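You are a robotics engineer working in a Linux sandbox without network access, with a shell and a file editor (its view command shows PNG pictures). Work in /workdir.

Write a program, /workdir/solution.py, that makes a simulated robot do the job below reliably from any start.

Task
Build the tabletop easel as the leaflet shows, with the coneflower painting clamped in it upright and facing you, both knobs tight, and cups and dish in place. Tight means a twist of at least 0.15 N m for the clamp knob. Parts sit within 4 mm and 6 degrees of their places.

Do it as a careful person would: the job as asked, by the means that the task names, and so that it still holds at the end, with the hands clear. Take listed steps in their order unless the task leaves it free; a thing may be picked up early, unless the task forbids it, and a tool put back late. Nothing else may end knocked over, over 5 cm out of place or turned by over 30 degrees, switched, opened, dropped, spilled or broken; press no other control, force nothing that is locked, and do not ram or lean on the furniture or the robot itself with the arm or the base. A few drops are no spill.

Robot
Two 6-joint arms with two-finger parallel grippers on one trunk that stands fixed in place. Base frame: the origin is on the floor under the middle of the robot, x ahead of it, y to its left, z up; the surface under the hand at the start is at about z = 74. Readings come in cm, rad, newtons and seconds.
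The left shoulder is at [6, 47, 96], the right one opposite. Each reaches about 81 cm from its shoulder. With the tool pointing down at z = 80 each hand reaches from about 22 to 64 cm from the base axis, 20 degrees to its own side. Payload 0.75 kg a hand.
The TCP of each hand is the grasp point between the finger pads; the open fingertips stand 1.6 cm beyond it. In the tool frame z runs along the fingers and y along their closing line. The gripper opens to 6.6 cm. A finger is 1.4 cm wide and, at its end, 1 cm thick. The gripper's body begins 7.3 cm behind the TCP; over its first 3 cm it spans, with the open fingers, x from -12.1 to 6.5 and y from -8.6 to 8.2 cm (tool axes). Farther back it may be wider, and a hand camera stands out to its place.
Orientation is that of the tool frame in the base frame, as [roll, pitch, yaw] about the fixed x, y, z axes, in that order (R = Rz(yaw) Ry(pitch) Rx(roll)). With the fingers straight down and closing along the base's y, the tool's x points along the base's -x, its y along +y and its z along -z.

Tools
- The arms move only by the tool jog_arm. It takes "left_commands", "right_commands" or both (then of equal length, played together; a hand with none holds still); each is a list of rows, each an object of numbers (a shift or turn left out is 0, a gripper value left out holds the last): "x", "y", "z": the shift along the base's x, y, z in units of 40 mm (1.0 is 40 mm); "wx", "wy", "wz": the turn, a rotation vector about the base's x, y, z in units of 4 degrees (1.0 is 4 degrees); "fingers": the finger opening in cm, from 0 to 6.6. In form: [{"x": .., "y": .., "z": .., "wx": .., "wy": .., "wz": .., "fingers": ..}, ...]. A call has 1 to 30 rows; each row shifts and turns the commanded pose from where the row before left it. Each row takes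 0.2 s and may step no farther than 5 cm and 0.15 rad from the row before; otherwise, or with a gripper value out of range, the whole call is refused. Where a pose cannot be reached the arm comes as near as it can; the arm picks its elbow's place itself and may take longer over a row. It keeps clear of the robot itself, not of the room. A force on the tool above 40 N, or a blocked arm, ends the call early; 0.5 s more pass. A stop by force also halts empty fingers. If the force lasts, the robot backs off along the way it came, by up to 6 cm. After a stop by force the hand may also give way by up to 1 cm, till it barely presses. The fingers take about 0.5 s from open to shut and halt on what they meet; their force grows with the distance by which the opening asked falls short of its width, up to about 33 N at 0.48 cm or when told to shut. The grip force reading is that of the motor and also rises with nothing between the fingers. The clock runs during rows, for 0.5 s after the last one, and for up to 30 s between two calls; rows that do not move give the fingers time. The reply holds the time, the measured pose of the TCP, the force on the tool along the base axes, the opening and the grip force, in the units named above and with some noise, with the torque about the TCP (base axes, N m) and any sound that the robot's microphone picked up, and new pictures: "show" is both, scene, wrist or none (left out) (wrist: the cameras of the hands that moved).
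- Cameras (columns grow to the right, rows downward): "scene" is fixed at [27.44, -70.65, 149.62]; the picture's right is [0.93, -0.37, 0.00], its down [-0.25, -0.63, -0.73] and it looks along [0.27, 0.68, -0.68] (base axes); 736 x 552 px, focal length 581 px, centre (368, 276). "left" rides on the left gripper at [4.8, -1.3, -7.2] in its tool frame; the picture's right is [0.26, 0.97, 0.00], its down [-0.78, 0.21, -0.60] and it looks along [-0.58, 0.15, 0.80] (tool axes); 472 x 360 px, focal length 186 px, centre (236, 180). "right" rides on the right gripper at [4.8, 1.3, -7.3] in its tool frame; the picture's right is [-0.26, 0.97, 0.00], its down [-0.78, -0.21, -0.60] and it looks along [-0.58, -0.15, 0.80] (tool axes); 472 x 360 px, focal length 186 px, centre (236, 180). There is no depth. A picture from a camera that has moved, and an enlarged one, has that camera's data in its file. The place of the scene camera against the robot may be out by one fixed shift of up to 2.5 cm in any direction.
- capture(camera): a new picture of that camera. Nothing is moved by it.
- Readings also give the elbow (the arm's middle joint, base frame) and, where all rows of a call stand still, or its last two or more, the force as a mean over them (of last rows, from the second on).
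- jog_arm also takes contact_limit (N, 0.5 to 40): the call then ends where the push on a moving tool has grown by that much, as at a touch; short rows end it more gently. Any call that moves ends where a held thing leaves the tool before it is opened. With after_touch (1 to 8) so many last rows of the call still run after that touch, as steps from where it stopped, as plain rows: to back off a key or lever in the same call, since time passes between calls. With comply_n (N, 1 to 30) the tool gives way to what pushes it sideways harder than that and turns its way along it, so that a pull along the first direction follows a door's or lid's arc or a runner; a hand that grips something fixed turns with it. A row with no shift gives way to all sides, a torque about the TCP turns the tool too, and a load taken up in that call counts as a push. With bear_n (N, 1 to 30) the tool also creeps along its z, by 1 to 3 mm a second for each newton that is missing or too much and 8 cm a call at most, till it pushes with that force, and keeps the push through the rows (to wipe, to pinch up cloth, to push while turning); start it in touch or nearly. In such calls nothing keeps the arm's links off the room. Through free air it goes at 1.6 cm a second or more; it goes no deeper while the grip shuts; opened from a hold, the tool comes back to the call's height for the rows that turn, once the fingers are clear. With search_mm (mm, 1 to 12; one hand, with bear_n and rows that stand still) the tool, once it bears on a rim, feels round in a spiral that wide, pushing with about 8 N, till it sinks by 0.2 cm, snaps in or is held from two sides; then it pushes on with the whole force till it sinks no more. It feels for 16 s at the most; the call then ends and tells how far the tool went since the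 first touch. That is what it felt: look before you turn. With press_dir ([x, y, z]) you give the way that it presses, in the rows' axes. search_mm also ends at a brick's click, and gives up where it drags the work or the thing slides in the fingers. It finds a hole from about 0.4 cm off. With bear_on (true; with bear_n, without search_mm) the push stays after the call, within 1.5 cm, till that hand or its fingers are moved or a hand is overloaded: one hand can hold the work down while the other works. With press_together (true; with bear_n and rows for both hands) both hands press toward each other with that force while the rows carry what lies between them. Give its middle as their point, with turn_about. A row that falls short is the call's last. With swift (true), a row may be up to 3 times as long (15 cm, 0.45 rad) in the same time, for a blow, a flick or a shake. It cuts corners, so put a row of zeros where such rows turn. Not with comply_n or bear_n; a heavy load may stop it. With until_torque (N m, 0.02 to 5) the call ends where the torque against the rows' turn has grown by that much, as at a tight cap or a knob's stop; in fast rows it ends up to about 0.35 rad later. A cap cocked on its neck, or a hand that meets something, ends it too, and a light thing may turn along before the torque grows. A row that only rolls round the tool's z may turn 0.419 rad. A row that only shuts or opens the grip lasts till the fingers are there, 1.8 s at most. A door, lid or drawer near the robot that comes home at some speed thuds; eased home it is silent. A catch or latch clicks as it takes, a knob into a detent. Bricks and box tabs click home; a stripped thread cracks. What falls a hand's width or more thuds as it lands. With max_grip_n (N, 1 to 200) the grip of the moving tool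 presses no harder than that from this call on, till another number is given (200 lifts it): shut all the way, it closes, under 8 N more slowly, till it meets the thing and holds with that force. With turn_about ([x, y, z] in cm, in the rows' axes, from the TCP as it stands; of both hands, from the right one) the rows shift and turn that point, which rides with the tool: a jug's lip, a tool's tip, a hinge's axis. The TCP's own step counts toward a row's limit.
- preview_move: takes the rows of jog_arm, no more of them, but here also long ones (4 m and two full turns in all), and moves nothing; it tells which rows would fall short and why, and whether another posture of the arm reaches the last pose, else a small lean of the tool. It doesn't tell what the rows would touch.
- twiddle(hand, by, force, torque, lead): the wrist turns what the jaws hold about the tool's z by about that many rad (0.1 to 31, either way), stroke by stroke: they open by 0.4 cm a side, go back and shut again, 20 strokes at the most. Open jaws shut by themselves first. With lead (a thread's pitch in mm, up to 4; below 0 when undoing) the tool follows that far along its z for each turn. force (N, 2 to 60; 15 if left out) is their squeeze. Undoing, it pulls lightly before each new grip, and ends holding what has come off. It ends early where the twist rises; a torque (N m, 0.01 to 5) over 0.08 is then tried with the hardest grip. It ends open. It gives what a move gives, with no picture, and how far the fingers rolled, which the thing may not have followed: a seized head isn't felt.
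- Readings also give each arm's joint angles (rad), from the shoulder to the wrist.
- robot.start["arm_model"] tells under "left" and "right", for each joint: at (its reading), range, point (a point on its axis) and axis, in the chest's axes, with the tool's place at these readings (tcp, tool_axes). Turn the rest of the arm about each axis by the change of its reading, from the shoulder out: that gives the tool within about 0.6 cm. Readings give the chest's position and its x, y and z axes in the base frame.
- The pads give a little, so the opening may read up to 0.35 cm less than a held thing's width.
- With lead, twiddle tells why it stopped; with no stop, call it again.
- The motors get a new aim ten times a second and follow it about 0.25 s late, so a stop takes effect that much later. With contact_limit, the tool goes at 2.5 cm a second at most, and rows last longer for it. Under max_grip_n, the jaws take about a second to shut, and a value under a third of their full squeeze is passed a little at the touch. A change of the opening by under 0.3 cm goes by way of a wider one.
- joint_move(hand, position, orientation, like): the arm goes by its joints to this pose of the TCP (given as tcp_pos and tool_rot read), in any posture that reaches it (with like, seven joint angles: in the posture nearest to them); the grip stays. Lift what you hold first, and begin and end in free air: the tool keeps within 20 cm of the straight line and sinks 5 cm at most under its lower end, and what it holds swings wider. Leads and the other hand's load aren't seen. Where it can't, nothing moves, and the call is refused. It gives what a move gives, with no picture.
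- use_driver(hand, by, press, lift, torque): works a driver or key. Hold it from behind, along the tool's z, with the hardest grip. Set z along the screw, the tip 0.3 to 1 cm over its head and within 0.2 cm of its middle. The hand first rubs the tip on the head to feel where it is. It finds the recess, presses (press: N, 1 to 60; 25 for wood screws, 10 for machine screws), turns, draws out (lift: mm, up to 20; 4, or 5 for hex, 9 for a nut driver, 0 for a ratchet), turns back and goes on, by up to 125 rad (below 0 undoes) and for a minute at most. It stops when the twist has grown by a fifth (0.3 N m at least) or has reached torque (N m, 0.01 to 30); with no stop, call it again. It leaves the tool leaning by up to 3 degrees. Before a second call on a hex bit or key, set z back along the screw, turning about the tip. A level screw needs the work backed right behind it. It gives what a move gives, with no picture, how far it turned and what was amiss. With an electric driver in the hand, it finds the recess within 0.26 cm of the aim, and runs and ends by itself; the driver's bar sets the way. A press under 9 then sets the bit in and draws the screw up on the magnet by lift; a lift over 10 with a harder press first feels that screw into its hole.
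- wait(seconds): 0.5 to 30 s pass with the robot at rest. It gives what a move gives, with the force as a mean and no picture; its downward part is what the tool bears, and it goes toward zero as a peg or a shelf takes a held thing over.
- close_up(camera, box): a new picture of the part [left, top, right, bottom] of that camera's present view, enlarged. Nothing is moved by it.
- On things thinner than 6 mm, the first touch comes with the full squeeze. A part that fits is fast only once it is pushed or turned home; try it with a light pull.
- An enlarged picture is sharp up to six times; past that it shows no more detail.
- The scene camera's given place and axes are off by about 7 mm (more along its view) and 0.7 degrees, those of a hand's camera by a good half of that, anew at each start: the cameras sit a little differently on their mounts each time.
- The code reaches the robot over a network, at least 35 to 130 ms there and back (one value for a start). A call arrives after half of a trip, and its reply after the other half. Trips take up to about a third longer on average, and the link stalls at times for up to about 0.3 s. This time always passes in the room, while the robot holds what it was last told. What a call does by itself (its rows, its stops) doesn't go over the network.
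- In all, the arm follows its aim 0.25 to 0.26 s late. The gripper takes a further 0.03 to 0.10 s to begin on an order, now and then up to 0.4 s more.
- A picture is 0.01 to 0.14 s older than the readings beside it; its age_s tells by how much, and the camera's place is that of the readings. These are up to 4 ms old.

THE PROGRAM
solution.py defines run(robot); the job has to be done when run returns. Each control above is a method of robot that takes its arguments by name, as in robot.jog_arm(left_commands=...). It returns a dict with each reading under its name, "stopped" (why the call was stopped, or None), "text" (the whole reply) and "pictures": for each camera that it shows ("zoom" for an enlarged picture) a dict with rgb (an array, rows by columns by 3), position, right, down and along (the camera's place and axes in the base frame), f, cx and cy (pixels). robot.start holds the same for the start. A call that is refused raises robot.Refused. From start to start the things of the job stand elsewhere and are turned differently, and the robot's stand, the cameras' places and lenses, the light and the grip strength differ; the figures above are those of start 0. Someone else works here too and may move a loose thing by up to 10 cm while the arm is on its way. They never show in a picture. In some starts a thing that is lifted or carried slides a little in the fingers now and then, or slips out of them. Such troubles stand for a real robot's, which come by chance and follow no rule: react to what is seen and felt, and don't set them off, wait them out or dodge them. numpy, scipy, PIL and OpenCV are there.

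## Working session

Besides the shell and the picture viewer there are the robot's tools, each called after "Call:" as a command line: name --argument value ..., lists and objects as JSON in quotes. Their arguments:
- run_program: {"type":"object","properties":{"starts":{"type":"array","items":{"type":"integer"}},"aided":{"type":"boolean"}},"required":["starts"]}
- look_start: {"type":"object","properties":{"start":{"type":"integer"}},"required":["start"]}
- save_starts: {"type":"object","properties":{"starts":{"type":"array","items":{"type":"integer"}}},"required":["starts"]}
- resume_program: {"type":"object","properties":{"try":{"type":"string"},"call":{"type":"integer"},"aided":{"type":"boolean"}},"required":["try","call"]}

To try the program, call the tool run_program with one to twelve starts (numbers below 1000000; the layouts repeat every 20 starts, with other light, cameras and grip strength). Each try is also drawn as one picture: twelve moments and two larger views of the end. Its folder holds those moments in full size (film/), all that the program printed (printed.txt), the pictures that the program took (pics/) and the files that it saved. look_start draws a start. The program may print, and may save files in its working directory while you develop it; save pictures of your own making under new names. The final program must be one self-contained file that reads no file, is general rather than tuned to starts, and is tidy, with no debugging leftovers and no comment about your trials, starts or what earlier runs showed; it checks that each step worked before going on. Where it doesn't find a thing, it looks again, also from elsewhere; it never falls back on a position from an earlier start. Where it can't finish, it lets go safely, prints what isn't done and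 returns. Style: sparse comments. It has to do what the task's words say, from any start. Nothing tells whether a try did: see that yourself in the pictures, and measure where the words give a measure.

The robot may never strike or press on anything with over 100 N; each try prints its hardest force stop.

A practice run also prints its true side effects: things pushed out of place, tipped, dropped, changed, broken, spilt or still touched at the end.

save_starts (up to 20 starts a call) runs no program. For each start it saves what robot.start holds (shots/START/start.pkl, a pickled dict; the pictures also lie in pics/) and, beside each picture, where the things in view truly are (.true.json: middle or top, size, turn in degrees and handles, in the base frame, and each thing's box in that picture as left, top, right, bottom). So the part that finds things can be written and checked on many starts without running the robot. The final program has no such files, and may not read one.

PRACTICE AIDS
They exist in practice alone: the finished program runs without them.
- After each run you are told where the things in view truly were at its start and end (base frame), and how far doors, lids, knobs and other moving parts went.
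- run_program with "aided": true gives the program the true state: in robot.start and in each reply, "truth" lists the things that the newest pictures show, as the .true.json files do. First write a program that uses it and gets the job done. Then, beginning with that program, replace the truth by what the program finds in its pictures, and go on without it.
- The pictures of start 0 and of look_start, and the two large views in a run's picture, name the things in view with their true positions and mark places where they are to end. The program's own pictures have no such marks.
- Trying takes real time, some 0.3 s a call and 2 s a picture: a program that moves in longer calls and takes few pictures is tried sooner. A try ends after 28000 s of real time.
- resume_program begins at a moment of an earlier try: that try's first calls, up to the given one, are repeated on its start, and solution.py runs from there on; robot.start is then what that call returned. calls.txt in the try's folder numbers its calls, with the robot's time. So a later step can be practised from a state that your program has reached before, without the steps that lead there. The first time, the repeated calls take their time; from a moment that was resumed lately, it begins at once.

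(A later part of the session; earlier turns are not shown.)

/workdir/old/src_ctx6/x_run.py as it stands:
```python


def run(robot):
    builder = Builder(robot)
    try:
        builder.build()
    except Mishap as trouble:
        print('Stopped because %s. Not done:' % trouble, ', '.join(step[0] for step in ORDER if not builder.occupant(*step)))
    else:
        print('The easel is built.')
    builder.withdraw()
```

```bash
cd /workdir; sed -n 421,780p src/g_handling.py
```

```text
        for _ in range(9):
            if part.held and part.name == 'painting' and overlap(part) < 0.6:
                self.deepen(self.holder(part), part)
            arm, G, width, q, then = self.plan(part, place, aside)
            log('   hold',arm.name,apply(G,PAD),'z',G[:3,2],'y',G[:3,1],'q',q) #DEV
            if not part.held:
                self.pick(arm, part, G, width, q)
            elif then is None:
                return arm
            elif isinstance(then, Spot):
                self.set_down(arm, part, then)
                if aside:
                    return None
            else:
                self.hand_over(arm, part, *then)
        raise Mishap('the %s could not be taken hold of' % part.name)

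    def views(self, arms, points):
        """Enlarged views of the points from the scene's camera and these arms', if they show any of them."""
        return [self.snap(arm, points) for arm in arms + [None] if self.shows(arm, points, self.parts) > 0.1]

    def look_at(self, arms, part):
        """Sharpens the pose of a part that a hand is near."""
        views = self.views(arms, part.corners)
        self.unsettle(part, 0.1)
        if not self.fit(views, [part], 0.55):
            raise Mishap('the %s is not where it was' % part.name)

    def square(self, part, T):
        """Of the part's poses that look alike, takes the one that is turned like T."""
        degrees = heading(inv(T) @ part.T)
        if part.name in ROUND + TWOFOLD + ('upright',):
            self.belief.reframe(part, turn(Z, -degrees if part.name in ROUND else 180 * round(degrees / 180)))

    def identify(self, arm, part):
        """Makes sure from close by how the part lies, or finds where it has gone. True if it is as was thought."""
        wide, T = self.snap(arm), part.T
        self.orient(wide, [part])
        views = self.views([arm], part.corners + RANDOM.normal(size=part.corners.shape) * 0.4)
        part.found = False
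        if not (self.adopt(part, [(T, 1)], views) and self.borne_out(views, part) > 0.7):
            part.found = False
            self.seek([part], views + [wide], T)
        if not part.found:
            raise Mishap('the %s has gone' % part.name)
        self.square(part, T)
        return norm(part.centre - apply(T, part.shape.centre)) < 0.6 and apart(T, part.T)[1] < 10

    def inspect(self, part):
        """Has the nearer hand's camera look at a part."""
        arm = min(self.arms, key=lambda arm: (arm.held is not None, -arm.side * part.centre[1]))
        self.park(arm.other)
        way = unit(part.centre - arm.shoulder.T[:3, 3]) - 0.6 * Z
        self.travel(arm, self.vantage(arm, part.corners, 17 + part.shape.radius, way, 45), OPEN)
        self.identify(arm, part)

    def take_stock(self, lost=()):
        """Surveys the table, and looks from close by for parts that are no longer found."""
        known = self.parts + list(lost)
        self.survey()
        for part in known:
            if not part.found:
                with contextlib.suppress(Mishap):
                    self.inspect(part)

    def gauge_easel(self):
        """Measures anew where the easel stands, for it slides easily; False if it can't be made out."""
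        standing = [p for p in self.parts if p.placed]
        points = np.vstack([p.corners for p in standing])
        views = [self.snap(None, points)] + [self.snap(arm) for arm in self.arms if self.shows(arm, points, standing) > 0.3]
        before, results = self.belief.save(), []
        for cm in (0.15, 0.8, 3):
            self.unsettle(self.base, cm)
            share = fit(self.belief, views, [self.rests] + standing[::-1], self.blockers(), 0)[0]
            results.append((share - 0.02 * cm, self.belief.save()))
            self.belief.restore(before)
            if share > 0.72:
                break
        share, best = max(results, key=first)
        if share > 0.5:
            self.belief.restore(best)
        log('   EASEL',*['%.2f'%r[0] for r in results],(inv(self.board.T)@self.base.T)[:2,3],'%.1f'%heading(inv(self.board.T)@self.base.T)) #DEV
        return share > 0.5

    def shove(self, part):
        cost, arm, track, gap, q, goal = min(self.pushes(part), key=first, default=[np.inf] * 6)
        if cost == np.inf:
            raise Mishap('the %s can be neither gripped nor pushed' % part.name)
        log('SHOVE',part.name,'%.1f'%cost,arm.name,'%.1f'%gap,apply(inv(self.board.T),[part.centre,apply(goal,part.shape.centre)]).ravel()) #DEV
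        self.park(arm.other)
        self.travel(arm, q, gap)
        T = part.T
        if self.identify(arm, part):
            track = pose((part.centre - apply(T, part.shape.centre)) * (1, 1, 0)) @ track
            if part.name == 'painting':
                arm.slide(shift(z=1.5) @ track[1], fingers=0)
                arm.touch_down(shift(z=-0.1) @ track[1])
                arm.grip(gap)
                arm.grip(gap - 1)
                arm.draw_back(6)
            else:
                arm.slide(shift(z=1) @ track[1])
                arm.settle(track[1], 0.15, PAD)
                arm.slide(track[2], 0.5)
                arm.draw_back(5, pose(0.4 * unit((track[1] - track[2])[:3, 3]) + 0.5 * Z))
            part.local = goal
            self.identify(arm, part)
            log('   shoved to',apply(inv(self.board.T),part.centre),part.T[2,:3]) #DEV

    def scoop_up(self, arm, part, G):
        """Brings the lower finger under the lying painting; returns how far."""
        arm.slide(scoop(part.T, G[None], self.ground())[0][0, 0] @ shift(z=-2.6), 2)
        self.look_at([arm], part)
        (track,), (gap,), (under,) = scoop(part.T, G[None], self.ground())
        if gap == TILT_GAP:
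            arm.touch_down(track[0])
            arm.slide(shift(z=-0.1) @ track[1], 0.4, pressing=True)
            for k in range(2,len(track)): self.peep(arm,track[k-1]); arm.slide(track[k],0.8,pressing=True) #DEV
            self.peep(arm,track[-1]) #DEV
            arm.slide(track[-1:], 0.8)
        else:
            arm.settle(shift(z=0.3) @ track[0], 0.13, PAD)
            arm.slide(shift(z=-0.1) @ track[:2], 0.5)
        return under

    def peep(self,arm,T): #DEV
        tip=lambda T:apply(T,(0,-np.sign(T[2,1])*TILT_GAP/2,1.6)); self.snap(arm,tip(arm.T)+box(*[(-2,2)]*3)) #DEV
        log('   peep slant %.0f'%(np.arcsin(-arm.T[2,2])/DEG),'off',tip(arm.T)-tip(T),arm.force) #DEV

    def close_on(self, arm, part, G, width):
        under = self.scoop_up(arm, part, G) if lies_flat(part, part.T) else None
        if under is None:
            arm.slide(part.T @ G @ shift(z=-2.6), 2)
            self.look_at([arm], part)
            arm.settle(part.T @ G @ shift(z=-2.2), 0.2, PAD, arm.T[:3, 2])
            arm.slide(part.T @ G, 1)
            arm.settle(part.T @ G, 0.13, PAD, tries=3)
            log('   closing, off by',apply(inv(part.T@G)@arm.T,PAD)-PAD,arm.force) #DEV
        arm.grip(0)
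        log('   gap %.2f for %.2f'%(arm.gap,width)) #DEV
        if not 0.3 * width - 0.05 < arm.gap < width + 0.35:
            arm.grip(width + WIDER)
            arm.draw_back()
            raise Mishap('the %s was not gripped' % part.name)
        self.belief.attach(part, arm.hand)
        expected = part.local @ G
        centred = shift(y=-apply(expected, PAD)[1]) @ pose(PAD, swing(expected[:3, 1], Y)) @ pose(-PAD) @ part.local
        arm.held, arm.width, arm.other.held = part, arm.gap + 0.1, None
        part.local, part.level = centred if under is None else shift(z=1.5 - under) @ inv(G), False
        self.unsettle(part, 0.15 if under is None else 0.5)

    def let_go(self, arm, parent=None, back=5):
        if arm.held:
            self.belief.attach(arm.held, parent)
        arm.held = None
        arm.grip(arm.width + LOOSE)
        arm.draw_back(back)

    def pick(self, arm, part, G, width, q):
        self.park(arm.other)
        self.travel(arm, q, scoop(part.T, G[None], self.ground())[1][0] if lies_flat(part, part.T) else width + WIDER)
        if self.identify(arm, part):
            self.close_on(arm, part, G, width)
            arm.slide(shift(z=max(3, BOARD_Z + 2 - part.corners[:, 2].min())) @ arm.T, 1)
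            self.check_hold(arm)

    def deepen(self, arm, part):
        """Stands the painting on its far edge and slides the fingers farther onto it."""
        way = inv(part.local)[:3, 2]
        R = turn(Z, RANDOM.uniform(0, 360, 400))[:, :3, :3] @ swing(np.sign(way) * (np.abs(way) == np.abs(way).max()), -Z)
        places = apply(arm.T, PAD) + RANDOM.normal(size=(400, 3)) * (5, 5, 0)
        T, wobble = self.ground().rest(PATTERNS[part.name], places, R)
        room = self.room_of(part, T, [body for body in self.scenery(part) if body not in (self.board, self.table)])
        cost, q = arm.reach(shift(z=np.array((3, 0, -1.2))) @ (T @ inv(part.local))[:, None], 1, self.obstacles(arm), 1)
        cost += np.where((wobble < 0.1) & (room > 1.5), 0.3 * np.nan_to_num(norm((q[:, 0] - arm.q) * PACE, axis=1)), np.inf)
        if cost.min() < np.inf:
            self.travel(arm, q[cost.argmin(), 0])
            self.orient(self.snap(arm))
            self.check_hold(arm)
            T, lacking = T[cost.argmin()], 1.3 - overlap(part)
            arm.settle(shift(z=0.5) @ T @ inv(part.local), 0.25)
            self.carry(arm, shift(z=-0.7) @ T)
            arm.grip(0.9)
            self.carry(arm, shift(z=-lacking) @ T)
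            arm.target = None
            arm.grip(0)
            part.local = inv(arm.T) @ shift(z=(T - part.T)[2, 3]) @ part.T
            self.unsettle(part, 0.3)
            arm.slide(shift(z=3) @ arm.T, 1)
            self.check_hold(arm)
            log('   deepened to %.2f'%overlap(part),arm.gap) #DEV

    def seize(self, part, poses, holds):
        """Grips a part where it is, so that it can be led through the poses; returns the arm, or None if there is no way."""
        cost, arm, G, width, q = self.steering(part, poses, holds)
        if cost < np.inf:
            self.park(arm.other)
            self.travel(arm, q, width + WIDER)
            self.close_on(arm, part, G, width)
            return arm

    def check_hold(self, arm):
        if not self.gauge_hold(arm):
            raise Mishap('the %s is not in the hand as it should be' % arm.held.name)

    def gauge_hold(self, arm):
        """Finds how the part sits in the fingers; False if it can't be made out."""
        part, views, local = arm.held, self.views([arm], arm.held.corners), arm.held.local
        self.unsettle(part, 0.1)
        if self.fit(views, [part], 0.62):
            return True
        views = self.views([arm], apply(arm.T, PAD + box(*[(-1, 1)] * 3) * (part.shape.radius + 1)))
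        before, results = self.belief.save(), []
        for axis, degrees in [(Y, a) for a in (0, -20, 20, -45, 45, -75, 75)] + [(axis, a) for axis in (X, Z) for a in (-18, 18)]:
            part.local = turn(axis, degrees, PAD) @ local
            self.unsettle(part, 0.6)
            self.fit(views, [part], 0.3)
            results.append((self.borne_out(views, part), self.belief.save()))
            self.belief.restore(before)
        share, best = max(results, key=first)
        log('   rehold',*['%.2f'%r[0] for r in results]) #DEV
        if share > 0.58:
            self.belief.restore(best)
        return share > 0.58

    def hand_over(self, giver, part, G, width, q, r):
        taker = giver.other
        log('   to',apply(G,PAD),'z',G[:3,2],'y',G[:3,1]) #DEV
        self.park(taker)
        self.travel(giver, q)
        self.check_hold(giver)
        self.travel(taker, r, width + WIDER)
        self.look_at([taker], part)
        self.close_on(taker, part, G, width)
        self.let_go(giver, back=6)
        self.park(giver)
        self.check_hold(taker)

    def carry(self, arm, poses, step=0.5, **limits):
        """Moves the held part through these poses, pressing on what is in its way."""
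        arm.slide(poses @ inv(arm.held.local), step, pressing=True, **limits)

    def bring(self, arm, part, place):
        """Brings the part to the beginning of its way in."""
        holds = Holds(part.name, inv(part.local)[None], [arm.width], [0])
        cost, q = self.deliveries(arm, part, holds, place)
        self.belief.reframe(part, inv(holds.G[0, cost.argmin()] @ part.local))
        self.unsettle(part, 0.05)
        self.travel(arm, q[0, cost.argmin()])

    def set_down(self, arm, part, spot):
        self.bring(arm, part, spot)
        self.gauge_hold(arm)
        arm.settle(shift(z=0.6) @ spot.T @ inv(part.local), 0.25)
        self.carry(arm, shift(z=-0.3) @ spot.T)
        self.let_go(arm)
        self.identify(arm, part)

    def sight(self, part, place):
        """Measures how the held part lies against its place."""
        views = []
        for mouth in place.mouths:
            ends = np.array([apply(part.T, mouth), apply(place.pose(place.depth), mouth)])
            views += self.views(self.arms, (ends[:, None] + box(*[(-1.4, 1.4)] * 3)).reshape(-1, 3))
        self.unsettle(part, 0.03)
        for body in place.sight:
            self.unsettle(body, 0.02)
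        if not self.match_up(views, part, place):
            raise Mishap('the %s and its place do not look as they should' % part.name)
        log('   sight',len(views),'off',*[apply(inv(place.pose(place.depth))@part.T,m)-m for m in place.mouths],rotvec(inv(place.pose())@part.T)/DEG) #DEV

    def match_up(self, views, part, place):
        """Fits a part and its place to the views, if need be allowing for them having shifted."""
        before = self.belief.save()
        if self.fit(views, place.sight + [part], 0.55):
            match = np.concatenate([matches(views, body, self.blockers()) for body in place.sight])
            if len(match) < 60 or match.mean() > 0.58:
                return True
            log('   place share %.2f'%match.mean(),len(match)) #DEV
        self.belief.restore(before)
        self.gauge_easel()
        if part.held:
            self.check_hold(self.holder(part))
        for body in {part, *place.sight}:
            self.unsettle(body, 0.25)
        return self.fit(views, place.sight + [part], 0.5)

    def short(self, part, place):
        """How far the part is from home."""
        return np.mean((apply(inv(place.pose()) @ part.T, place.mouths) - place.mouths)[:, 2])

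    def engaged(self, part, place, within=0.45):
        """Whether the part is in its place or on the last of its way there."""
        local, middle = inv(place.pose()) @ part.T, place.mouths.mean(0)
        square = 1 if part.name in ROUND else abs(local[0, 0]) if part.name in TWOFOLD + ('upright',) else local[0, 0]
        return (norm((apply(local, middle) - middle)[:2]) < within and min(square, local[2, 2]) > np.cos(within / 2)
                and -0.6 < self.short(part, place) < place.depth + within - 0.4)

    def watch(self, arm, place):
        """Brings the arm's camera to where it sees a part meet its place."""
        points = apply(place.pose(place.depth), (place.mouths[:, None] + box((-1.5, 1.5), (-1.5, 1.5), (0.3,))).reshape(-1, 3))
        way = unit(points.mean(0) - arm.shoulder.T[:3, 3] + (0, 0, -10))
        with contextlib.suppress(Mishap):
            self.travel(arm, self.vantage(arm, points, 19 + np.ptp(place.mouths[:, 1]) / 2, way, 50), OPEN)

    def line_up(self, arm, part, place, start):
        for lift, within in ((0.4, 0.15), (0.08, 0.07)):
            T = place.pose(place.depth + lift) @ start @ inv(part.local)
            arm.settle(T, within, apply(part.local, place.mouths.mean(0)), part.T[:3, 2] * (lift > 0.2))
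            self.sight(part, place)

    def enter(self, arm, part, place):
        tracks = place.pose(place.depth) @ place.entries @ inv(part.local)
        cost = arm.reach(tracks, arm.width, self.obstacles(arm), -0.1)[0] * RANDOM.uniform(1, 1.3, len(tracks))
        entry = place.entries[cost.argmin()]
        self.line_up(arm, part, place, entry[0])
        self.carry(arm, place.pose(place.depth) @ entry[1:])
        if place.pose()[2, 2] < 0.5:
            self.unsettle(self.base, 0.2)
            self.sight(part, place)
        log('   entered to %.2f'%(place.depth-self.short(part,place)),(inv(place.pose())@part.T)[:2,3],arm.force) #DEV
        return self.short(part, place) < place.depth + entry[-1, 2, 3] / 2

    def press_home(self, arm, part, place):
        """Slides the part home by stages, rocking it where it sticks."""
        for _ in range(8 + int(place.depth)):
            short = self.short(part, place)
            out = max(short - (1.3 if short > place.depth - 1.5 else 3), -0.5)
            self.carry(arm, place.pose(out), 0.5 if out < 1 else 1)
            left = self.short(part, place)
            log('   push to %.2f: %.2f'%(out,left),(inv(place.pose())@part.T)[:2,3],arm.force) #DEV
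            if left < 0.15:
                return
            if left > max(out, 0) + 0.7 or short - left < 0.1:
                self.carry(arm, place.pose(left))
                self.check_hold(arm)
                self.sight(part, place)
                left = self.short(part, place)
                if left < 0.15:
                    return
                rocking = turn(np.array((X, Y, -X, -Y)), 2, place.mouths.mean(0))
                self.carry(arm, place.pose(left - 0.6) @ np.concatenate([rocking, [EYE]]))
        raise Mishap('the %s sticks' % part.name)

    def put_in(self, arm, part, place):
        for _ in range(8):
            if self.enter(arm, part, place):
                return
            self.carry(arm, place.pose(place.depth + 0.7))
            arm.target = None
        raise Mishap('the %s does not go in' % part.name)

    def release(self, arm, part, place):
        self.let_go(arm, self.base)
        self.unsettle(part, 0.15)
        if not self.match_up(self.views(self.arms, part.corners), part, place):
            raise Mishap('the %s did not stay in its place' % part.name)
        log('   REST',part.name,offset(inv(place.pose())@part.T)*(1,1,1,57,57,57)) #DEV
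```

```bash
cd /workdir; cat src/h_build.py src/x_run.py
```

```text
# ---------------------------------------------------------------- the easel

def corners_first(x, y, lean, inward, last):
    """Tracks on which a foot dips one of its corners into the socket, finds both walls and straightens up."""
    steps = ((-inward, 0.2, 1), (-inward, -0.3, 1), (0.15, -0.4, 1), (0.2, -0.45, 0.65), (0.2, -0.5, 0.3), (0.15, -0.6, 0.05), (0, -last, 0))
    return np.array([[pose(across * way + down * Z) @ turn(np.cross(Z, way), share * lean, way * (x, y, 0))
                      for across, down, share in steps] for way in box(SIDES, SIDES, (0,))])


LEDGE_Z, RAIL_TOP = PEG_HOLE + 0.7, SHOULDER + 1.2
PITCH, SNUG, HOME = 0.1, 0.17, 0.27
TIGHT, PATIENCE = 0.16, 9000
HEIGHTS = {'ledge': LEDGE_Z, 'clamp': LEDGE_Z + 12.6, 'rail': SHOULDER}
ORDER = (('upright', 1), ('upright', -1), ('peg', 1), ('peg', -1), ('ledge', 0), ('painting', 0), ('clamp', 0), ('rail', 0),
         ('knob', 1), ('knob', -1), ('dish', 0), ('cup', 1), ('cup', -1))
EASEL = Shape([box((-9.7, 9.7), (-10.5, 10.5), (0, 6)), apply(FRAME, bar((-2, 1.6), (0, RAIL_TOP + 1.6))),
               apply(FRAME, bar((-3.7, 0), (6, 9.5)))], step=None)


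class Builder(Hands):
    def __init__(self, robot):
        super().__init__(robot)
        self.outline, self.setbacks = Body('easel', EASEL, parent=self.base), 0

    def placed(self, *names):
        return [p for p in self.parts if p.name in names and p.placed]

    def occupant(self, name, side):
        return next((p for p in self.placed(name) if p.side == side), None)

    def post(self, side):
        """The frame of an upright, or of where it is to stand."""
        upright = self.occupant('upright', side)
        return upright.T if upright else self.outline.T @ FRAME @ shift(y=side * SPAN)

    def easel(self):
        left, right = self.post(1), self.post(-1)
        return pose((left + right)[:3, 3] / 2, facing((left + right)[:3, 2], apply(left, Z * SHAFT) - apply(right, Z * SHAFT)))

    def place(self, name, side):
        base, posts, slots = self.base, self.placed('upright'), [(0, s * SPAN, 0) for s in SIDES]
        ledge, rail = self.occupant('ledge', 0), self.occupant('rail', 0)
        if name == 'upright':
            return Place(lambda: self.outline.T @ FRAME @ shift(y=side * SPAN), SOCKET, [base], entries=corners_first(0.69, 0.99, 20, 0.2, 1.2))
        if name == 'peg':
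            return Place(lambda: self.post(side) @ shift(-0.69, 0, PEG_HOLE) @ turn(Y, -90), 2, posts + [base], [(0, 0, -2)])
        if name in HEIGHTS:
            top, above = (STUD, 1.5) if name == 'rail' else (SHOULDER, 3.1)
            return Place(lambda: self.easel() @ shift(z=HEIGHTS[name]), top - HEIGHTS[name], posts, slots, above=above)
        if name == 'painting':
            return Place(lambda: pose(apply(ledge.T if ledge else self.easel() @ shift(z=LEDGE_Z), (-1.05, 0, 1.6)),
                                      (self.easel() @ turn(Y, -5))[:3, :3]), 0.68, self.placed('ledge') + posts, slots, above=1.5)
        if name == 'knob':
            def seat():
                return apply(inv(self.post(side)) @ rail.T, (0, 0, 1.2))[2] if rail else RAIL_TOP
            return Thread(lambda: self.post(side) @ shift(z=seat()), STUD - RAIL_TOP, posts + self.placed('rail'))
        entries = corners_first(2.1, 3.2, 12, 0.3, 0.9) if name == 'dish' else shift(z=np.array([(0.25, -0.8)]))
        return Recess(lambda: self.outline.T @ shift(-6.365, 7.21 * side, PLATE - 0.7), 0.7, [base], entries=entries)

    def choose(self, name, place):
        """The part to use for a place: the one in hand, the one on its way in, or the nearest."""
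        for attempt in range(3):
            if attempt:
                self.hunt()
            parts = [p for p in self.parts if p.name == name and not p.placed]
            if parts:
                return min(parts, key=lambda p: (not p.held, not self.engaged(p, place), abs(p.centre[1] - place.pose()[1, 3])))
        raise Stuck('no %s was found' % name)

    def site_base(self):
        """Turns the base on the board till it faces the robot; once it bears parts, only if it is far off."""
        if self.base.placed and not self.gauge_easel():
            self.base.placed = False
            self.take_stock()
        for _ in range(6):
            if not self.base.found:
                self.hunt()
                continue
            goal, slack = self.board.T @ shift(-5.65, 0, 0), 3 if self.placed('upright') else 1
            degrees = heading(inv(goal) @ self.base.T)
            self.base.placed = self.base.level = abs(degrees) < 4 * slack and apart(goal, self.base.T)[0] < 2 + slack
            if self.base.placed:
                return
            log('SITE',*apart(goal,self.base.T)) #DEV
            self.empty_hands()
            turns = goal @ shift(y=-0.7 * (abs(degrees) > 15)) @ turn(Z, np.linspace(degrees, 0, 2 + int(abs(degrees) / 15)))
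            poses = np.concatenate([[self.base.T], turns, [goal]])
            for count in range(len(poses), 2, -2):
                arm = self.seize(self.base, poses[:count], all_holds('base'))
                if arm:
                    break
            else:
                self.base.placed = self.base.level = abs(degrees) < 25
                if self.base.placed:
                    return
                break
            self.carry(arm, shift(z=0.15) @ poses[1:count], 1)
            arm.target = None
            arm.settle(poses[count - 1] @ inv(self.base.local), 0.2, tries=2)
            self.let_go(arm)
            self.unsettle(self.base, 0.5)
            self.identify(arm, self.base)
            self.take_stock()
        raise Mishap('the base cannot be made to face the robot')

    def free(self, part):
        """Sees to it that the part can be picked up."""
        for attempt in range(16):
            if self.ease(part) < np.inf and attempt > 1:
                self.take_stock()
            if not part.found:
                raise Mishap('the %s has gone' % part.name)
            if self.ease(part) < np.inf:
                return
            if not attempt:
                self.inspect(part)
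                continue
            for other in self.parts:
                if other not in (part, self.base) and not other.placed and norm(other.centre - part.centre) < 22:
                    other.found = False
                    helps = self.ease(part) < np.inf
                    other.found = True
                    if helps and other.name != 'painting' and self.ease(other) < np.inf:
                        log('IN THE WAY',other.name) #DEV
                        self.fetch(other, self.place(other.name, 1), aside=True)
                        break
            else:
                self.shove(part)

    def make_room(self):
        """Sets aside the parts that the easel would stand on or put out of reach."""
        self.site_base()
        for part in sorted(self.parts, key=lambda p: not p.held):
            if not part.placed and part.name not in ('upright', 'painting'):
                self.free(part)
                if (part.held or self.ease(part, more=[self.outline]) > self.ease(part) + 2
                        or self.room_of(part, part.T, [self.outline]) < 0):
                    log('ASIDE',part.name) #DEV
                    self.fetch(part, self.place(part.name, 1), aside=True)

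    def touches(self, arm, points, way, scatter, bodies):
        """Poses in which the shut fingertips stand at one of the points, pointing about that way; their costs and joint angles."""
        ways = unit(RANDOM.normal(size=(900, 3)) * scatter + way)
        R = rot(ways * RANDOM.uniform(-np.pi, np.pi, (900, 1))) @ swing(Z, ways)
        lead = (box((-0.7, 0.7), (-1, 1), (0,)) @ R.swapaxes(1, 2) @ way).max(1)
        T = pose(RANDOM.choice(points, 900) - 1.6 * ways - np.outer(lead, way), R)
        cost, q = arm.reach(T[:, None] @ shift(z=np.array((-6, -3, 0))), 0, bodies, 0.1)
        return T, cost + 0.4 * (1 - ways @ way) / scatter ** 2, np.nan_to_num(q)

    def hold_down(self, arm, others):
        """Presses the base onto the board with the shut fingertips, from where they keep clear of the other bodies."""
        points = apply(self.base.T, box((-6.365,), (-7.21, 0, 7.21), (PLATE + 0.4,)))
        T, cost, q = self.touches(arm, points, -Z, 0.45, self.scenery(None) + others)
        cost += 8 / np.maximum(arm.room(q[:, -1], 0, others), 0.1)
        if cost.min() == np.inf:
            raise Mishap('there is no way to hold the easel down')
        T = T[cost.argmin()]
        self.travel(arm, q[cost.argmin(), 0], 0)
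        arm.slide(T)
        arm.settle(T, 0.25, tries=2)
        arm.slide(shift(z=-1.9) @ T, 0.7, pressing=True)
        log('   holding down',arm.name,T[:3,2],arm.T[2,3]-T[2,3],arm.force) #DEV

    def poke(self, peg, place):
        """Pushes a peg home with the shut fingertips."""
        way, before, out = -place.pose()[:3, 2], place.pose(), self.short(peg, place)
        points = apply(place.pose(out + 1.5 + 0.5), box((-0.4, -0.55, -0.7), (0,), (0,)))
        T, cost, q, arm = min([(*self.touches(arm, points, way, 0.2, self.scenery(peg)), arm) for arm in self.arms],
                              key=lambda option: option[1].min())
        if cost.min() == np.inf:
            raise Mishap('the peg cannot be pushed in')
        self.park(arm.other)
        self.travel(arm, q[cost.argmin(), 0], 3)
        self.sight(peg, place)
        T = place.pose() @ inv(before) @ T[cost.argmin()]
        arm.slide(T @ shift(z=-2), fingers=0)
        arm.slide(T)
        arm.settle(T, 0.15, PAD, tries=3)
        arm.slide(pose(way * (out + 1)) @ T, 0.5, pressing=True)
        log('   POKE',arm.name,'out %.2f'%out,'went %.2f'%((arm.T-T)[:3,3]@way),between(T[:3,2],way),arm.force) #DEV
        arm.draw_back()

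    def trace(self, part, place, views):
        """Finds how far along its way into the place a part is; False if it isn't there."""
        before, results = self.belief.save(), []
        for out in np.arange(0, place.depth + 0.1, 0.4 + place.depth / 12):
            part.local, part.parent, part.found, part.level = inv(self.base.T) @ place.pose(out), self.base, True, False
            self.belief.forget(part, spread((0.07, 0.07, 0.25), 2.5))
            self.fit(views, place.sight + [part], 0.3)
            match = matches(views, part, self.blockers())
            log('    trace',part.name,'%.2f'%out,len(match),'%.2f'%(np.sum(match)/(len(match)+1e-9)),'%.2f'%self.short(part,place)) #DEV
            if len(match) > 20 and match.mean() > 0.52 and self.engaged(part, place):
                results.append((np.sum(match - 0.45), self.belief.save()))
            self.belief.restore(before)
        if results:
            self.belief.restore(max(results, key=first)[1])
        return bool(results)

    def review(self, part, place):
        """Looks from close by at a place in the easel; True if the part is in it or on its way in."""
        points = np.vstack([apply(place.pose(out), part.shape.corners) for out in (0, place.depth)])
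        arms = sorted(self.arms, key=lambda arm: (arm.held is not None, -arm.side * apply(inv(self.base.T), points)[:, 1].mean()))
        for arm in arms:
            if not arm.held:
                self.park(arm.other)
                head = points[(points - points.mean(0)) @ place.pose()[:3, 2] >= 0]
                way = unit(points.mean(0) - arm.shoulder.T[:3, 3])
                self.travel(arm, self.vantage(arm, head, 15 + part.shape.radius + place.depth / 2, way, 45), OPEN)
                self.gauge_easel()
                if self.trace(part, place, self.views([arm], points + RANDOM.normal(size=points.shape) * 0.3)):
                    log('   REVIEW',part.name,offset(inv(place.pose())@part.T)*(1,1,1,57,57,57)) #DEV
                    return True
        return False

    def secure(self, peg, place):
        """Sees to it that a peg is all the way in; False if it can't be made out."""
        for _ in range(4):
            if not self.review(peg, place):
                return False
            if self.short(peg, place) < SNUG:
                break
            self.poke(peg, place)
        return self.short(peg, place) < HOME

    def screw_on(self, arm, knob, place):
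        self.line_up(arm, knob, place, shift(z=0.25))
        self.carry(arm, place.pose(place.depth - 0.5))
        self.carry(arm, place.pose(place.depth - 0.5) @ turn(Z, np.arange(-10, -61, -10)), 1.5)
        self.sight(knob, place)
        log('   on stud',offset(inv(place.pose())@knob.T),arm.force) #DEV
        if not self.engaged(knob, place):
            raise Mishap('the knob is not on its stud')

    def stroking(self, knob, place):
        """The arm, joint angles and track in the knob's frame with which the knob is best turned from the side."""
        holds, out = all_holds('knob'), self.short(knob, place)
        holds = holds.only((holds.width > 2) & (holds.G[:, 0, 2, 2] < -0.4))
        options = [(*self.steering(knob, place.pose(out) @ turn(Z, np.linspace(0, -d, 2 + d // 20)), holds), d)
                   for d in (150, 120, 90, 60, 45)]
        cost, arm, G, width, q, degrees = min(options, key=lambda option: option[0] + 400 / option[-1])
        if cost == np.inf:
            raise Mishap('the knob cannot be turned')
        log('   strokes',arm.name,degrees,G[:3,2]) #DEV
        self.park(arm.other)
        self.travel(arm, q, width + WIDER)
        return arm, turn(Z, np.linspace(0, -degrees, 13)) @ G, degrees / 360

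    def stroke(self, arm, track, knob, gripping):
        """Turns the hand along the track and back; returns the twist that it felt at the far end."""
        gap = arm.gap
        arm.slide(track[0])
        arm.settle(track[0], 0.18, PAD, tries=2)
        if gripping:
            arm.grip(0)
        arm.slide(pose(-0.2 * knob.T[:3, 2]) @ track[1:], 3, pressing=True)
        twist, arm.target = arm.twist(knob.T), None
        log('   STROKE',gripping,offset(inv(track[-1])@arm.T)[:3],arm.force,'raw %.2f'%(arm.torque@knob.T[:3,2]),'gap %.2f'%arm.gap,'twist %.2f'%twist) #DEV
        if gripping:
            arm.grip(gap)
        arm.slide(track[::-1] @ shift(z=-1), 3.5)
        return twist

    def turn_down(self, knob, place):
        """Turns the knob by a few turns at most, the other hand holding the easel down; True once it is tight."""
        arm, track, share = self.stroking(knob, place)
        swept = arm.line(place.pose(self.short(knob, place)) @ track)[::8]
        self.hold_down(arm.other, [body for q in swept for body in arm.bodies_at(q)])
        idle, hard, heights = None, 0, []
        while hard < 3 and len(heights) < (6 if heights and heights[-1] < 0.16 else 3):
            for body in [knob, self.base] + self.placed('upright', 'rail'):
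                self.unsettle(body, 0.08)
            self.sight(knob, place)
            heights.append(self.short(knob, place))
            log('   HEIGHT %.3f'%heights[-1],'easel',(inv(self.board.T)@self.base.T)[:2,3],'%.1f'%heading(self.base.T),[(t['yaw'],t['centre'][2]) for t in self.robot.truth or () if t['name']=='clamp knob' and norm(t['centre']-knob.centre)<6]) #DEV
            T = pose(knob.T[:3, 3] - PITCH / 2 * knob.T[:3, 2], place.pose()[:3, :3]) @ track
            if idle is None and heights[-1] < 0.2:
                idle = max(self.stroke(arm, T, knob, False) for _ in range(2))
            for _ in range(int(np.ceil(1 / share))):
                if hard < 3:
                    twist = self.stroke(arm, T, knob, True)
                    hard += idle is not None and twist > idle + TIGHT
        arm.draw_back()
        arm.other.draw_back(5, shift(z=1.5))
        return hard >= 3

    def tighten(self, knob, place):
        """Screws the knob tight, pushing the pegs back in whenever the rocking has made them creep."""
        for _ in range(4):
            tight = self.turn_down(knob, place)
            for peg in self.placed('peg'):
                self.secure(peg, self.place('peg', peg.side))
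            self.site_base()
            if tight:
                return
        raise Mishap('the knob does not get tight')

    def insert(self, part, place):
        """Fetches a part and puts it in its place, or a knob on its stud."""
        self.free(part)
        arm = self.fetch(part, place)
        self.bring(arm, part, place)
        self.check_hold(arm)
        self.watch(arm.other, place)
        self.sight(part, place)
        (self.screw_on if part.name == 'knob' else self.put_in)(arm, part, place)
        return arm

    def fit_part(self, name, side):
        self.site_base()
        place = self.place(name, side)
        part, arm = self.choose(name, place), None
        log('STEP',name,side) #DEV
        try:
            if part.held or not self.engaged(part, place):
                arm = self.insert(part, place)
            elif name not in ('knob', 'peg') and self.short(part, place) > HOME:
                self.square(part, place.pose())
                arm = self.seize(part, place.pose(np.linspace(self.short(part, place), place.last, 5)), all_holds(name))
                if arm and place.last:
                    self.carry(arm, place.pose(place.depth + 0.7))
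                    self.put_in(arm, part, place)
            if arm and type(place) is Place:
                self.press_home(arm, part, place)
                self.carry(arm, place.pose(-0.1))
        except Mishap:
            if part.held and self.engaged(part, place, 1):
                arm = self.holder(part)
                arm.draw_back(0, pose(place.pose()[:3, 2] * (place.depth + 1.5 - self.short(part, place))))
            raise
        if arm:
            self.release(arm, part, place)
        if name == 'knob' and self.engaged(part, place):
            self.tighten(part, place)
        if name == 'peg' and self.short(part, place) > SNUG:
            self.secure(part, place)
        if not self.home(part, place):
            raise Mishap('the %s is not home' % name)
        self.belief.attach(part, self.base)
        part.placed, part.side = True, side
        checkpoint('in_%s%d'%(part.name,self.kit.index(part))) #DEV

    def check_easel(self):
        """Looks at the parts that were put in. Those that are no longer home count as not placed if they can be
        put in anew; the names of the others are returned."""
        parts, doubtful = [self.occupant(*step) for step in ORDER if self.occupant(*step)], []
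        if not parts or not self.base.placed:
            return doubtful
        points = np.vstack([p.corners for p in parts])
        for arm in self.arms:
            way = unit(points.mean(0) - arm.shoulder.T[:3, 3] * (1, 0.4, 1))
            self.travel(arm, self.vantage(arm, points, 26, way), OPEN)
        self.gauge_easel()
        for part in parts:
            views, place = self.views(self.arms, part.corners), self.place(part.name, part.side)
            self.unsettle(part, 0.1)
            self.fit(views, place.sight + [part], 0.55)
            log('   CHECK',part.name,'%.2f'%self.borne_out(views,part),offset(inv(place.pose())@part.T)*(1,1,1,57,57,57)) #DEV
            if self.belied(views, part, 0.45) or not self.home(part, place):
                doubtful.append(part)
        amiss = []
        for part in doubtful:
            place = self.place(part.name, part.side)
            if not ((self.secure if part.name == 'peg' else self.review)(part, place) and self.home(part, place)):
                part.placed = part.name not in ('dish', 'cup', parts[-1].name)
                amiss += [part.name] * part.placed
        return amiss

    def home(self, part, place):
        return self.engaged(part, place) and self.short(part, place) < HOME

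    def empty_hands(self):
        for arm in self.arms:
            if arm.held:
                self.fetch(arm.held, self.place(arm.held.name, 1), aside=True)

    def recover(self):
        """Finds out how things stand after a mishap."""
        for arm in self.arms:
            arm.target = None
            if arm.held is self.base:
                self.let_go(arm)
            if arm.held:
                arm.grip(0)
                if arm.gap < 0.6 * (arm.width - 0.1) - 0.05:
                    self.belief.attach(arm.held, self.base)
                    arm.held.found, arm.held = False, None
            if not arm.held:
                arm.grip(arm.gap + 1)
        lost = []
        for part in self.kit:
            if part.parent is self.base and not part.placed:
                places = [self.place(*step) for step in self.steps_left() if step[0] == part.name and self.base.placed]
                if not (places and norm(part.centre - places[0].pose()[:3, 3]) < 25 and self.review(part, places[0])):
                    self.belief.attach(part, None)
                    part.local, part.found = shift(z=min(BOARD_Z + 3 - part.centre[2], 0)) @ part.T, False
                    lost.append(part)
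        self.take_stock(lost)

    def steps_left(self):
        return [step for step in ORDER if not self.occupant(*step)]

    def persist(self, action, *arguments):
        """Does something, and after a mishap finds out how things stand and tries again."""
        for attempt in range(10):
            try:
                if attempt:
                    self.recover()
                return action(*arguments)
            except (Mishap, self.robot.Refused) as trouble:
                log('MISHAP',str(trouble)[:200]) #DEV
                reason = str(trouble)
            if self.arms[0].time > PATIENCE:
                break
            self.setbacks += 1
        raise Stuck(reason)

    def next_step(self):
        if self.setbacks % 3 == 2:
            self.empty_hands()
            self.check_easel()
            self.setbacks += 1
            self.recover()
        self.fit_part(*self.steps_left()[0])
        self.setbacks = 0

    def build(self):
        """Takes the steps in their order; returns the names of the parts that don't look right in the end."""
        self.persist(self.get_bearings)
        checkpoint('seen') #DEV
        with contextlib.suppress(Stuck):
            self.persist(self.make_room)
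        for _ in range(4):
            self.setbacks = 0
            while self.steps_left():
                self.persist(self.next_step)
            self.persist(self.site_base)
            amiss = self.persist(self.check_easel)
            if not self.steps_left():
                return amiss
            self.persist(self.recover)
        raise Stuck('parts keep coming out of their places')

    def withdraw(self):
        """Sets down what is still held and takes the hands clear."""
        for action in (self.empty_hands, *[functools.partial(self.park, arm) for arm in self.arms]):
            try:
                action()
            except (Mishap, self.robot.Refused) as trouble:
                print('While taking the hands clear:', trouble)


def run(robot):
    builder = Builder(robot)
    try:
        amiss = builder.build()
    except Stuck as trouble:
        print('Stopped because %s. Not done:' % trouble, ', '.join(step[0] for step in builder.steps_left()) or 'the last check')
    else:
        print('All parts were put in, but these do not look right: ' + ', '.join(amiss) if amiss else 'The easel is built.')
    builder.withdraw()
```

```bash
cd /workdir; cat devtail.py; cat exp7.py; cat exp4.py; cat ed.py; cat t30.py; cat lg2.sh; ls runs; du -sh runs
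```

```text
# ======== dev tail
import pickle as _pk, time as _time, glob as _glob, os as _os
_LOG=sys.stdout if globals().get('OFFLINE') else open('log.txt','w',buffering=1); _CALLS=[0,0.0]; _BENCH=[None]; _PIC={}
_MOV=sys.stdout if globals().get('OFFLINE') else open('moves.txt','w',buffering=1)
np.set_printoptions(precision=2,suppress=True,linewidth=200)
LIMIT_=3600; WALL_=6000; MISH_=8; _T0=_time.time(); _MISH=[0]
class _Cap(BaseException): pass
def log(*a): _MISH[0]+=a[0]=='MISHAP'; print('%d %.0f|'%tuple(_CALLS),*a,file=_LOG)
def _state(b):
    allb=list(b.belief.slots)+[b.board]
    def ref(x): return None if x is None else allb.index(x)
    return dict(P=b.belief.P.copy(),
        bodies=[dict(name=x.name,local=x.local,parent=ref(x.parent),q=getattr(x,'q',None),trim=getattr(x,'trim',None),extra={k:v for k,v in vars(x).items() if isinstance(v,(int,float,str,bool,np.floating,np.bool_,np.integer)) and k!='name'}) for x in allb],
        arms=[dict(aim=a.aim,home=a.home,gap=a.gap,held=ref(a.held),extra={k:v for k,v in vars(a).items() if k in('width','target','closing')}) for a in b.arms],call=_CALLS[0],
        extra={k:v for k,v in vars(b).items() if k in('done','stage')})
def _load(b,s):
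    allb=list(b.belief.slots)+[b.board]
    for x,d in zip(allb,s['bodies']):
        x.local=d['local']; x.parent=None if d['parent'] is None else allb[d['parent']]; vars(x).update(d['extra'])
        if d['q'] is not None: x.q=d['q']; x.trim=d['trim']; x.move(np.zeros(12))
    if s['P'] is not None: b.belief.P=s['P'].copy()
    vars(b).update(s.get('extra',{}))
    for a,d in zip(b.arms,s['arms']):
        a.aim=d['aim']; a.home=d['home']; a.held=None if d['held'] is None else allb[d['held']]; vars(a).update(d['extra'])
        T=a.root@joint_frames(a.q)[6]; a.read({a.name+'_tcp_pos':T[:3,3],a.name+'_tool_rot':Rotation.from_matrix(T[:3,:3]).as_euler('xyz'),a.name+'_joint angles':np.insert(a.q*a.signs,2,0),a.name+'_finger_gap':d['gap'],a.name+'_force':[0,0,0],a.name+'_wrist_torque':[0,0,0],'time_s':0})
    return allb
TN={'easel base':'base','easel upright':'upright','easel ledge':'ledge','stop peg':'peg','water cup':'cup','coneflower painting':'painting','top clamp':'clamp','head rail':'rail','porcelain dish':'dish','clamp knob':'knob'}
def versus(b,truth):
    tb=[t for t in truth if t['name']=='easel board']
    if not tb: return
    W=b.board.T@inv(shift(*tb[0]['centre'][:2],BOARD_Z)@turn(Z,tb[0]['yaw']+90))
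    for p in b.kit:
        c=[(norm(apply(W,t['centre'])-p.centre),t) for t in truth if TN.get(t['name'])==p.name]
        if not p.found: log('VS',p.name,'MISSING')
        elif c: e,t=min(c,key=first); log('VS %-8s'%p.name,'err',p.centre-apply(W,t['centre']),'up',p.T[2,:3],'tilt',t['tilt'],'yaw %.0f %.0f'%(heading(p.T),t['yaw']+90),'BAD' if e>.35 else '')
def checkpoint(tag):
    _pk.dump(dict(_state(_BENCH[0]),pictures=_BENCH[0].robot.start['pictures']),open('ck_%s.pkl'%tag,'wb')); log('CHECKPOINT',tag,'cpu %.0f'%_time.process_time())
class _Robot:
    def __init__(s,r): s.r=r; s.start=r.start; s.Refused=r.Refused; s.truth=r.start.get('truth'); s.n=0; _os.makedirs('d',exist_ok=True)
    def __getattr__(s,name):
        def call(**k):
            if _CALLS[1]>LIMIT_ or _time.time()-_T0>WALL_ or _MISH[0]>MISH_: raise _Cap()
            o=getattr(s.r,name)(**k); _CALLS[0]+=1; _CALLS[1]=o.get('time_s',_CALLS[1]); s.last=o
            if 'left_joint angles' in o and _BENCH[0]:
                print(_CALLS[0],name,*[(a.name[0],(np.delete(o[a.name+'_joint angles'],2)*a.signs).round(2).tolist(),a.aim.round(2).tolist(),o[a.name+'_force'],o[a.name+'_finger_gap']) for a in _BENCH[0].arms if a.name+'_commands' in k],o['text'][:300].split('time_s')[0].replace('\n',' '),file=_MOV)
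            if o.get('truth'): s.truth=o['truth']
            if o.get('stopped'): log('STOP',o['stopped'][:200])
            t=o.get('text','')
            for w in ('sound','thud','click','crack'):
                if w in t: log('SOUND',[l for l in t.split('\n') if w in l][0][:150]); break
            for cam,p in (o.get('pictures') or {}).items():
                n=_CALLS[0]; p['call']=n; cv2.imwrite('d/%d.png'%n,np.asarray(p['rgb'])[...,::-1],[cv2.IMWRITE_PNG_COMPRESSION,1])
                st=_state(_BENCH[0]); st['P']=st['P']
                _pk.dump(dict(meta={a:b for a,b in p.items() if a!='rgb'},cam=k.get('camera',cam),state=st,truth=o.get('truth')),open('d/%d.pkl'%n,'wb'))
            return o
        return call
_vi=View.__init__
def _vinit(s,p,*a,**k): _vi(s,p,*a,**k); s.call=p.get('call',0)
View.__init__=_vinit
_fit=fit
def fit(belief,views,bodies,blockers,least=0.45):
    T0=[b.T for b in bodies]; t=_time.process_time(); r=_fit(belief,views,bodies,blockers,least); b=bodies[-1]
    log('  fit',[v.call for v in views],'+'.join(x.name for x in bodies) if len(bodies)<4 else 'many','%.2f n%d'%r,'moved %.2f %.1f'%apart(T0[-1],b.T),'' if r[0]>=least else 'REJECT','%.2fs'%(_time.process_time()-t))
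    if _BENCH[0] is not None and views and not globals().get('OFFLINE'):
        st=_state(_BENCH[0]); st['P']=None
        for v in views: _pk.dump(st,open('d/%d.after'%v.call,'wb'))
    return r
_bi=Bench.__init__
def _binit(s,r): _BENCH[0]=s; _bi(s,r)
Bench.__init__=_binit

def resumed(robot,ck,cls):
    s=_pk.load(open('/workdir/runs/'+ck+'.pkl','rb')); now=robot.start
    robot=_Robot(robot); st=_pk.load(open('/workdir/shots/%d/start.pkl'%(int(ck.split('start')[1].split('/')[0])%20),'rb'))
    robot.start=dict(st,pictures=s.get('pictures',st['pictures'])); b=cls(robot); _load(b,s); _CALLS[0]=s['call']
    if 'left_tcp_pos' in now:
        for a in b.arms: a.read(now)
    return b
def guarded(f):
    import traceback
    try: f()
    except _Cap: log('CAPPED'); print('CAPPED')
    except Exception: log(traceback.format_exc()); print('EXC',traceback.format_exc()[-300:])
_scoop=scoop; WANT=[None]
def scoop(T,G,ground):
    tr,gap,under=_scoop(T,G,ground)
    return tr,gap,under*((-tr[:,0,2,2]>.95)==WANT[0])
def job(robot):
    n=int(_os.getcwd().split('start')[-1]); WANT[0]=n in (8,18,19,28,39)
    b=Builder(robot); b.persist(b.get_bearings); checkpoint('seen'); p=b.kit[3]; pl=b.place('painting',0)
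    su=b.scoop_up; at=[None]
    def scoop_up(arm,part,G):
        u=su(arm,part,G); at[0]=scoop(part.T,G[None],b.ground())[0][0],part.T; return u
    b.scoop_up=scoop_up
    for k in range(6):
        try:
            log('TRIAL',k,'at',apply(inv(b.board.T),p.centre),'up',p.T[2,:3])
            if not p.found: b.hunt()
            b.free(p)
            while not p.held:
                arm,G,w,q,then=b.plan(p,pl); log('   hold',arm.name,apply(G,PAD),'z',G[:3,2],'under',scoop(p.T,G[None],b.ground())[2])
                b.pick(arm,p,G,w,q)
            log('RESULT','overlap %.2f'%overlap(p),'gap',arm.gap)
            if k>=3 or _CALLS[1]>450:
                b.deepen(arm,p); arm=b.fetch(p,pl); log('FETCHED %.2f'%overlap(p)); return
            tr,T=at[0]; arm.slide(tr[-1],1); b.belief.attach(p,None); arm.held=None; arm.grip(TILT_GAP); arm.slide(shift(z=.15)@tr[::-1],1); arm.draw_back(6)
            p.found=False; p.local=T; b.take_stock([p])
        except Mishap as e:
            log('MISHAP',e); b.recover()
def run(robot): guarded(lambda:job(_Robot(robot)))
_run=run
def run(robot):
    global ORDER
    n=int(_os.getcwd().split('start')[-1])
    if n in STEPS_: ORDER=STEPS_[n]; Builder.make_room=lambda s:s.site_base()
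    guarded(lambda:_run(_Robot(robot)))
def sub(f,a,b,n=1):
    f='/workdir/src/'+[x for x in __import__('os').listdir('/workdir/src') if x.startswith(f)][0]
    s=open(f).read(); assert s.count(a)>=1,(f,a); open(f,'w').write(s.replace(a,b) if n==0 else s.replace(a,b,n))
def cut(f,a,z,b):
    """replace from a up to (not incl.) z"""
    f='/workdir/src/'+[x for x in __import__('os').listdir('/workdir/src') if x.startswith(f)][0]
    s=open(f).read(); i=s.index(a); j=len(s) if z is None else s.index(z,i+1); open(f,'w').write(s[:i]+b+s[j:])
exec(open("t20.py").read().split("if __name__")[0])
exec(open("exp7.py").read().split("def job")[0])
for run in sys.argv[2:]:
    WANT[0]=sys.argv[1]=='p'
    b=ck(run); virtual(b); p=b.kit[3]; print(run,end=' ')
    try: b.free(p); print('ease %.1f'%b.ease(p),apply(inv(b.board.T),p.centre))
    except Mishap as e: print('FAIL',e,apply(inv(b.board.T),p.centre),p.T[2,:3])
#!/bin/bash
# lg2.sh RUNDIR from to [pattern]: condensed log between call numbers
awk -v a=${2:-0} -v b=${3:-99999} '$1+0>=a && $1+0<=b' /workdir/runs/$1/log.txt | grep -v '|   fit .*[0-9] *[0-9.]*s$\|CHECKPOINT\||     [a-z]* [0-9]\|^  \|^Trace\|^$\|^During' | grep "${4:-.}" | sed 's/  */ /g; s/np.float64//g' | cut -c1-${W:-140}
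001_start0
003_start17
004_start0
005_start0
005_start1
005_start13
005_start18
006_start1
006_start14
006_start17
007_start0
007_start10
008_start0
009_start0
010_start0
011_start0
011_start1
011_start10
011_start13
011_start14
011_start17
011_start8
012_start0
012_start11
012_start13
012_start16
012_start18
012_start2
012_start3
013_start3
014_start3
015_start3
016_start3
017_start3
018_start15
018_start16
018_start2
018_start3
018_start5
019_start12
019_start6
020_start16
021_start16
022_start10
022_start14
022_start16
022_start2
022_start3
024_start1
024_start14
024_start17
024_start18
024_start19
024_start21
024_start28
024_start34
024_start37
024_start8
025_start1
025_start14
025_start17
025_start18
025_start19
025_start21
025_start28
025_start38
025_start39
025_start8
2.4G	runs
```

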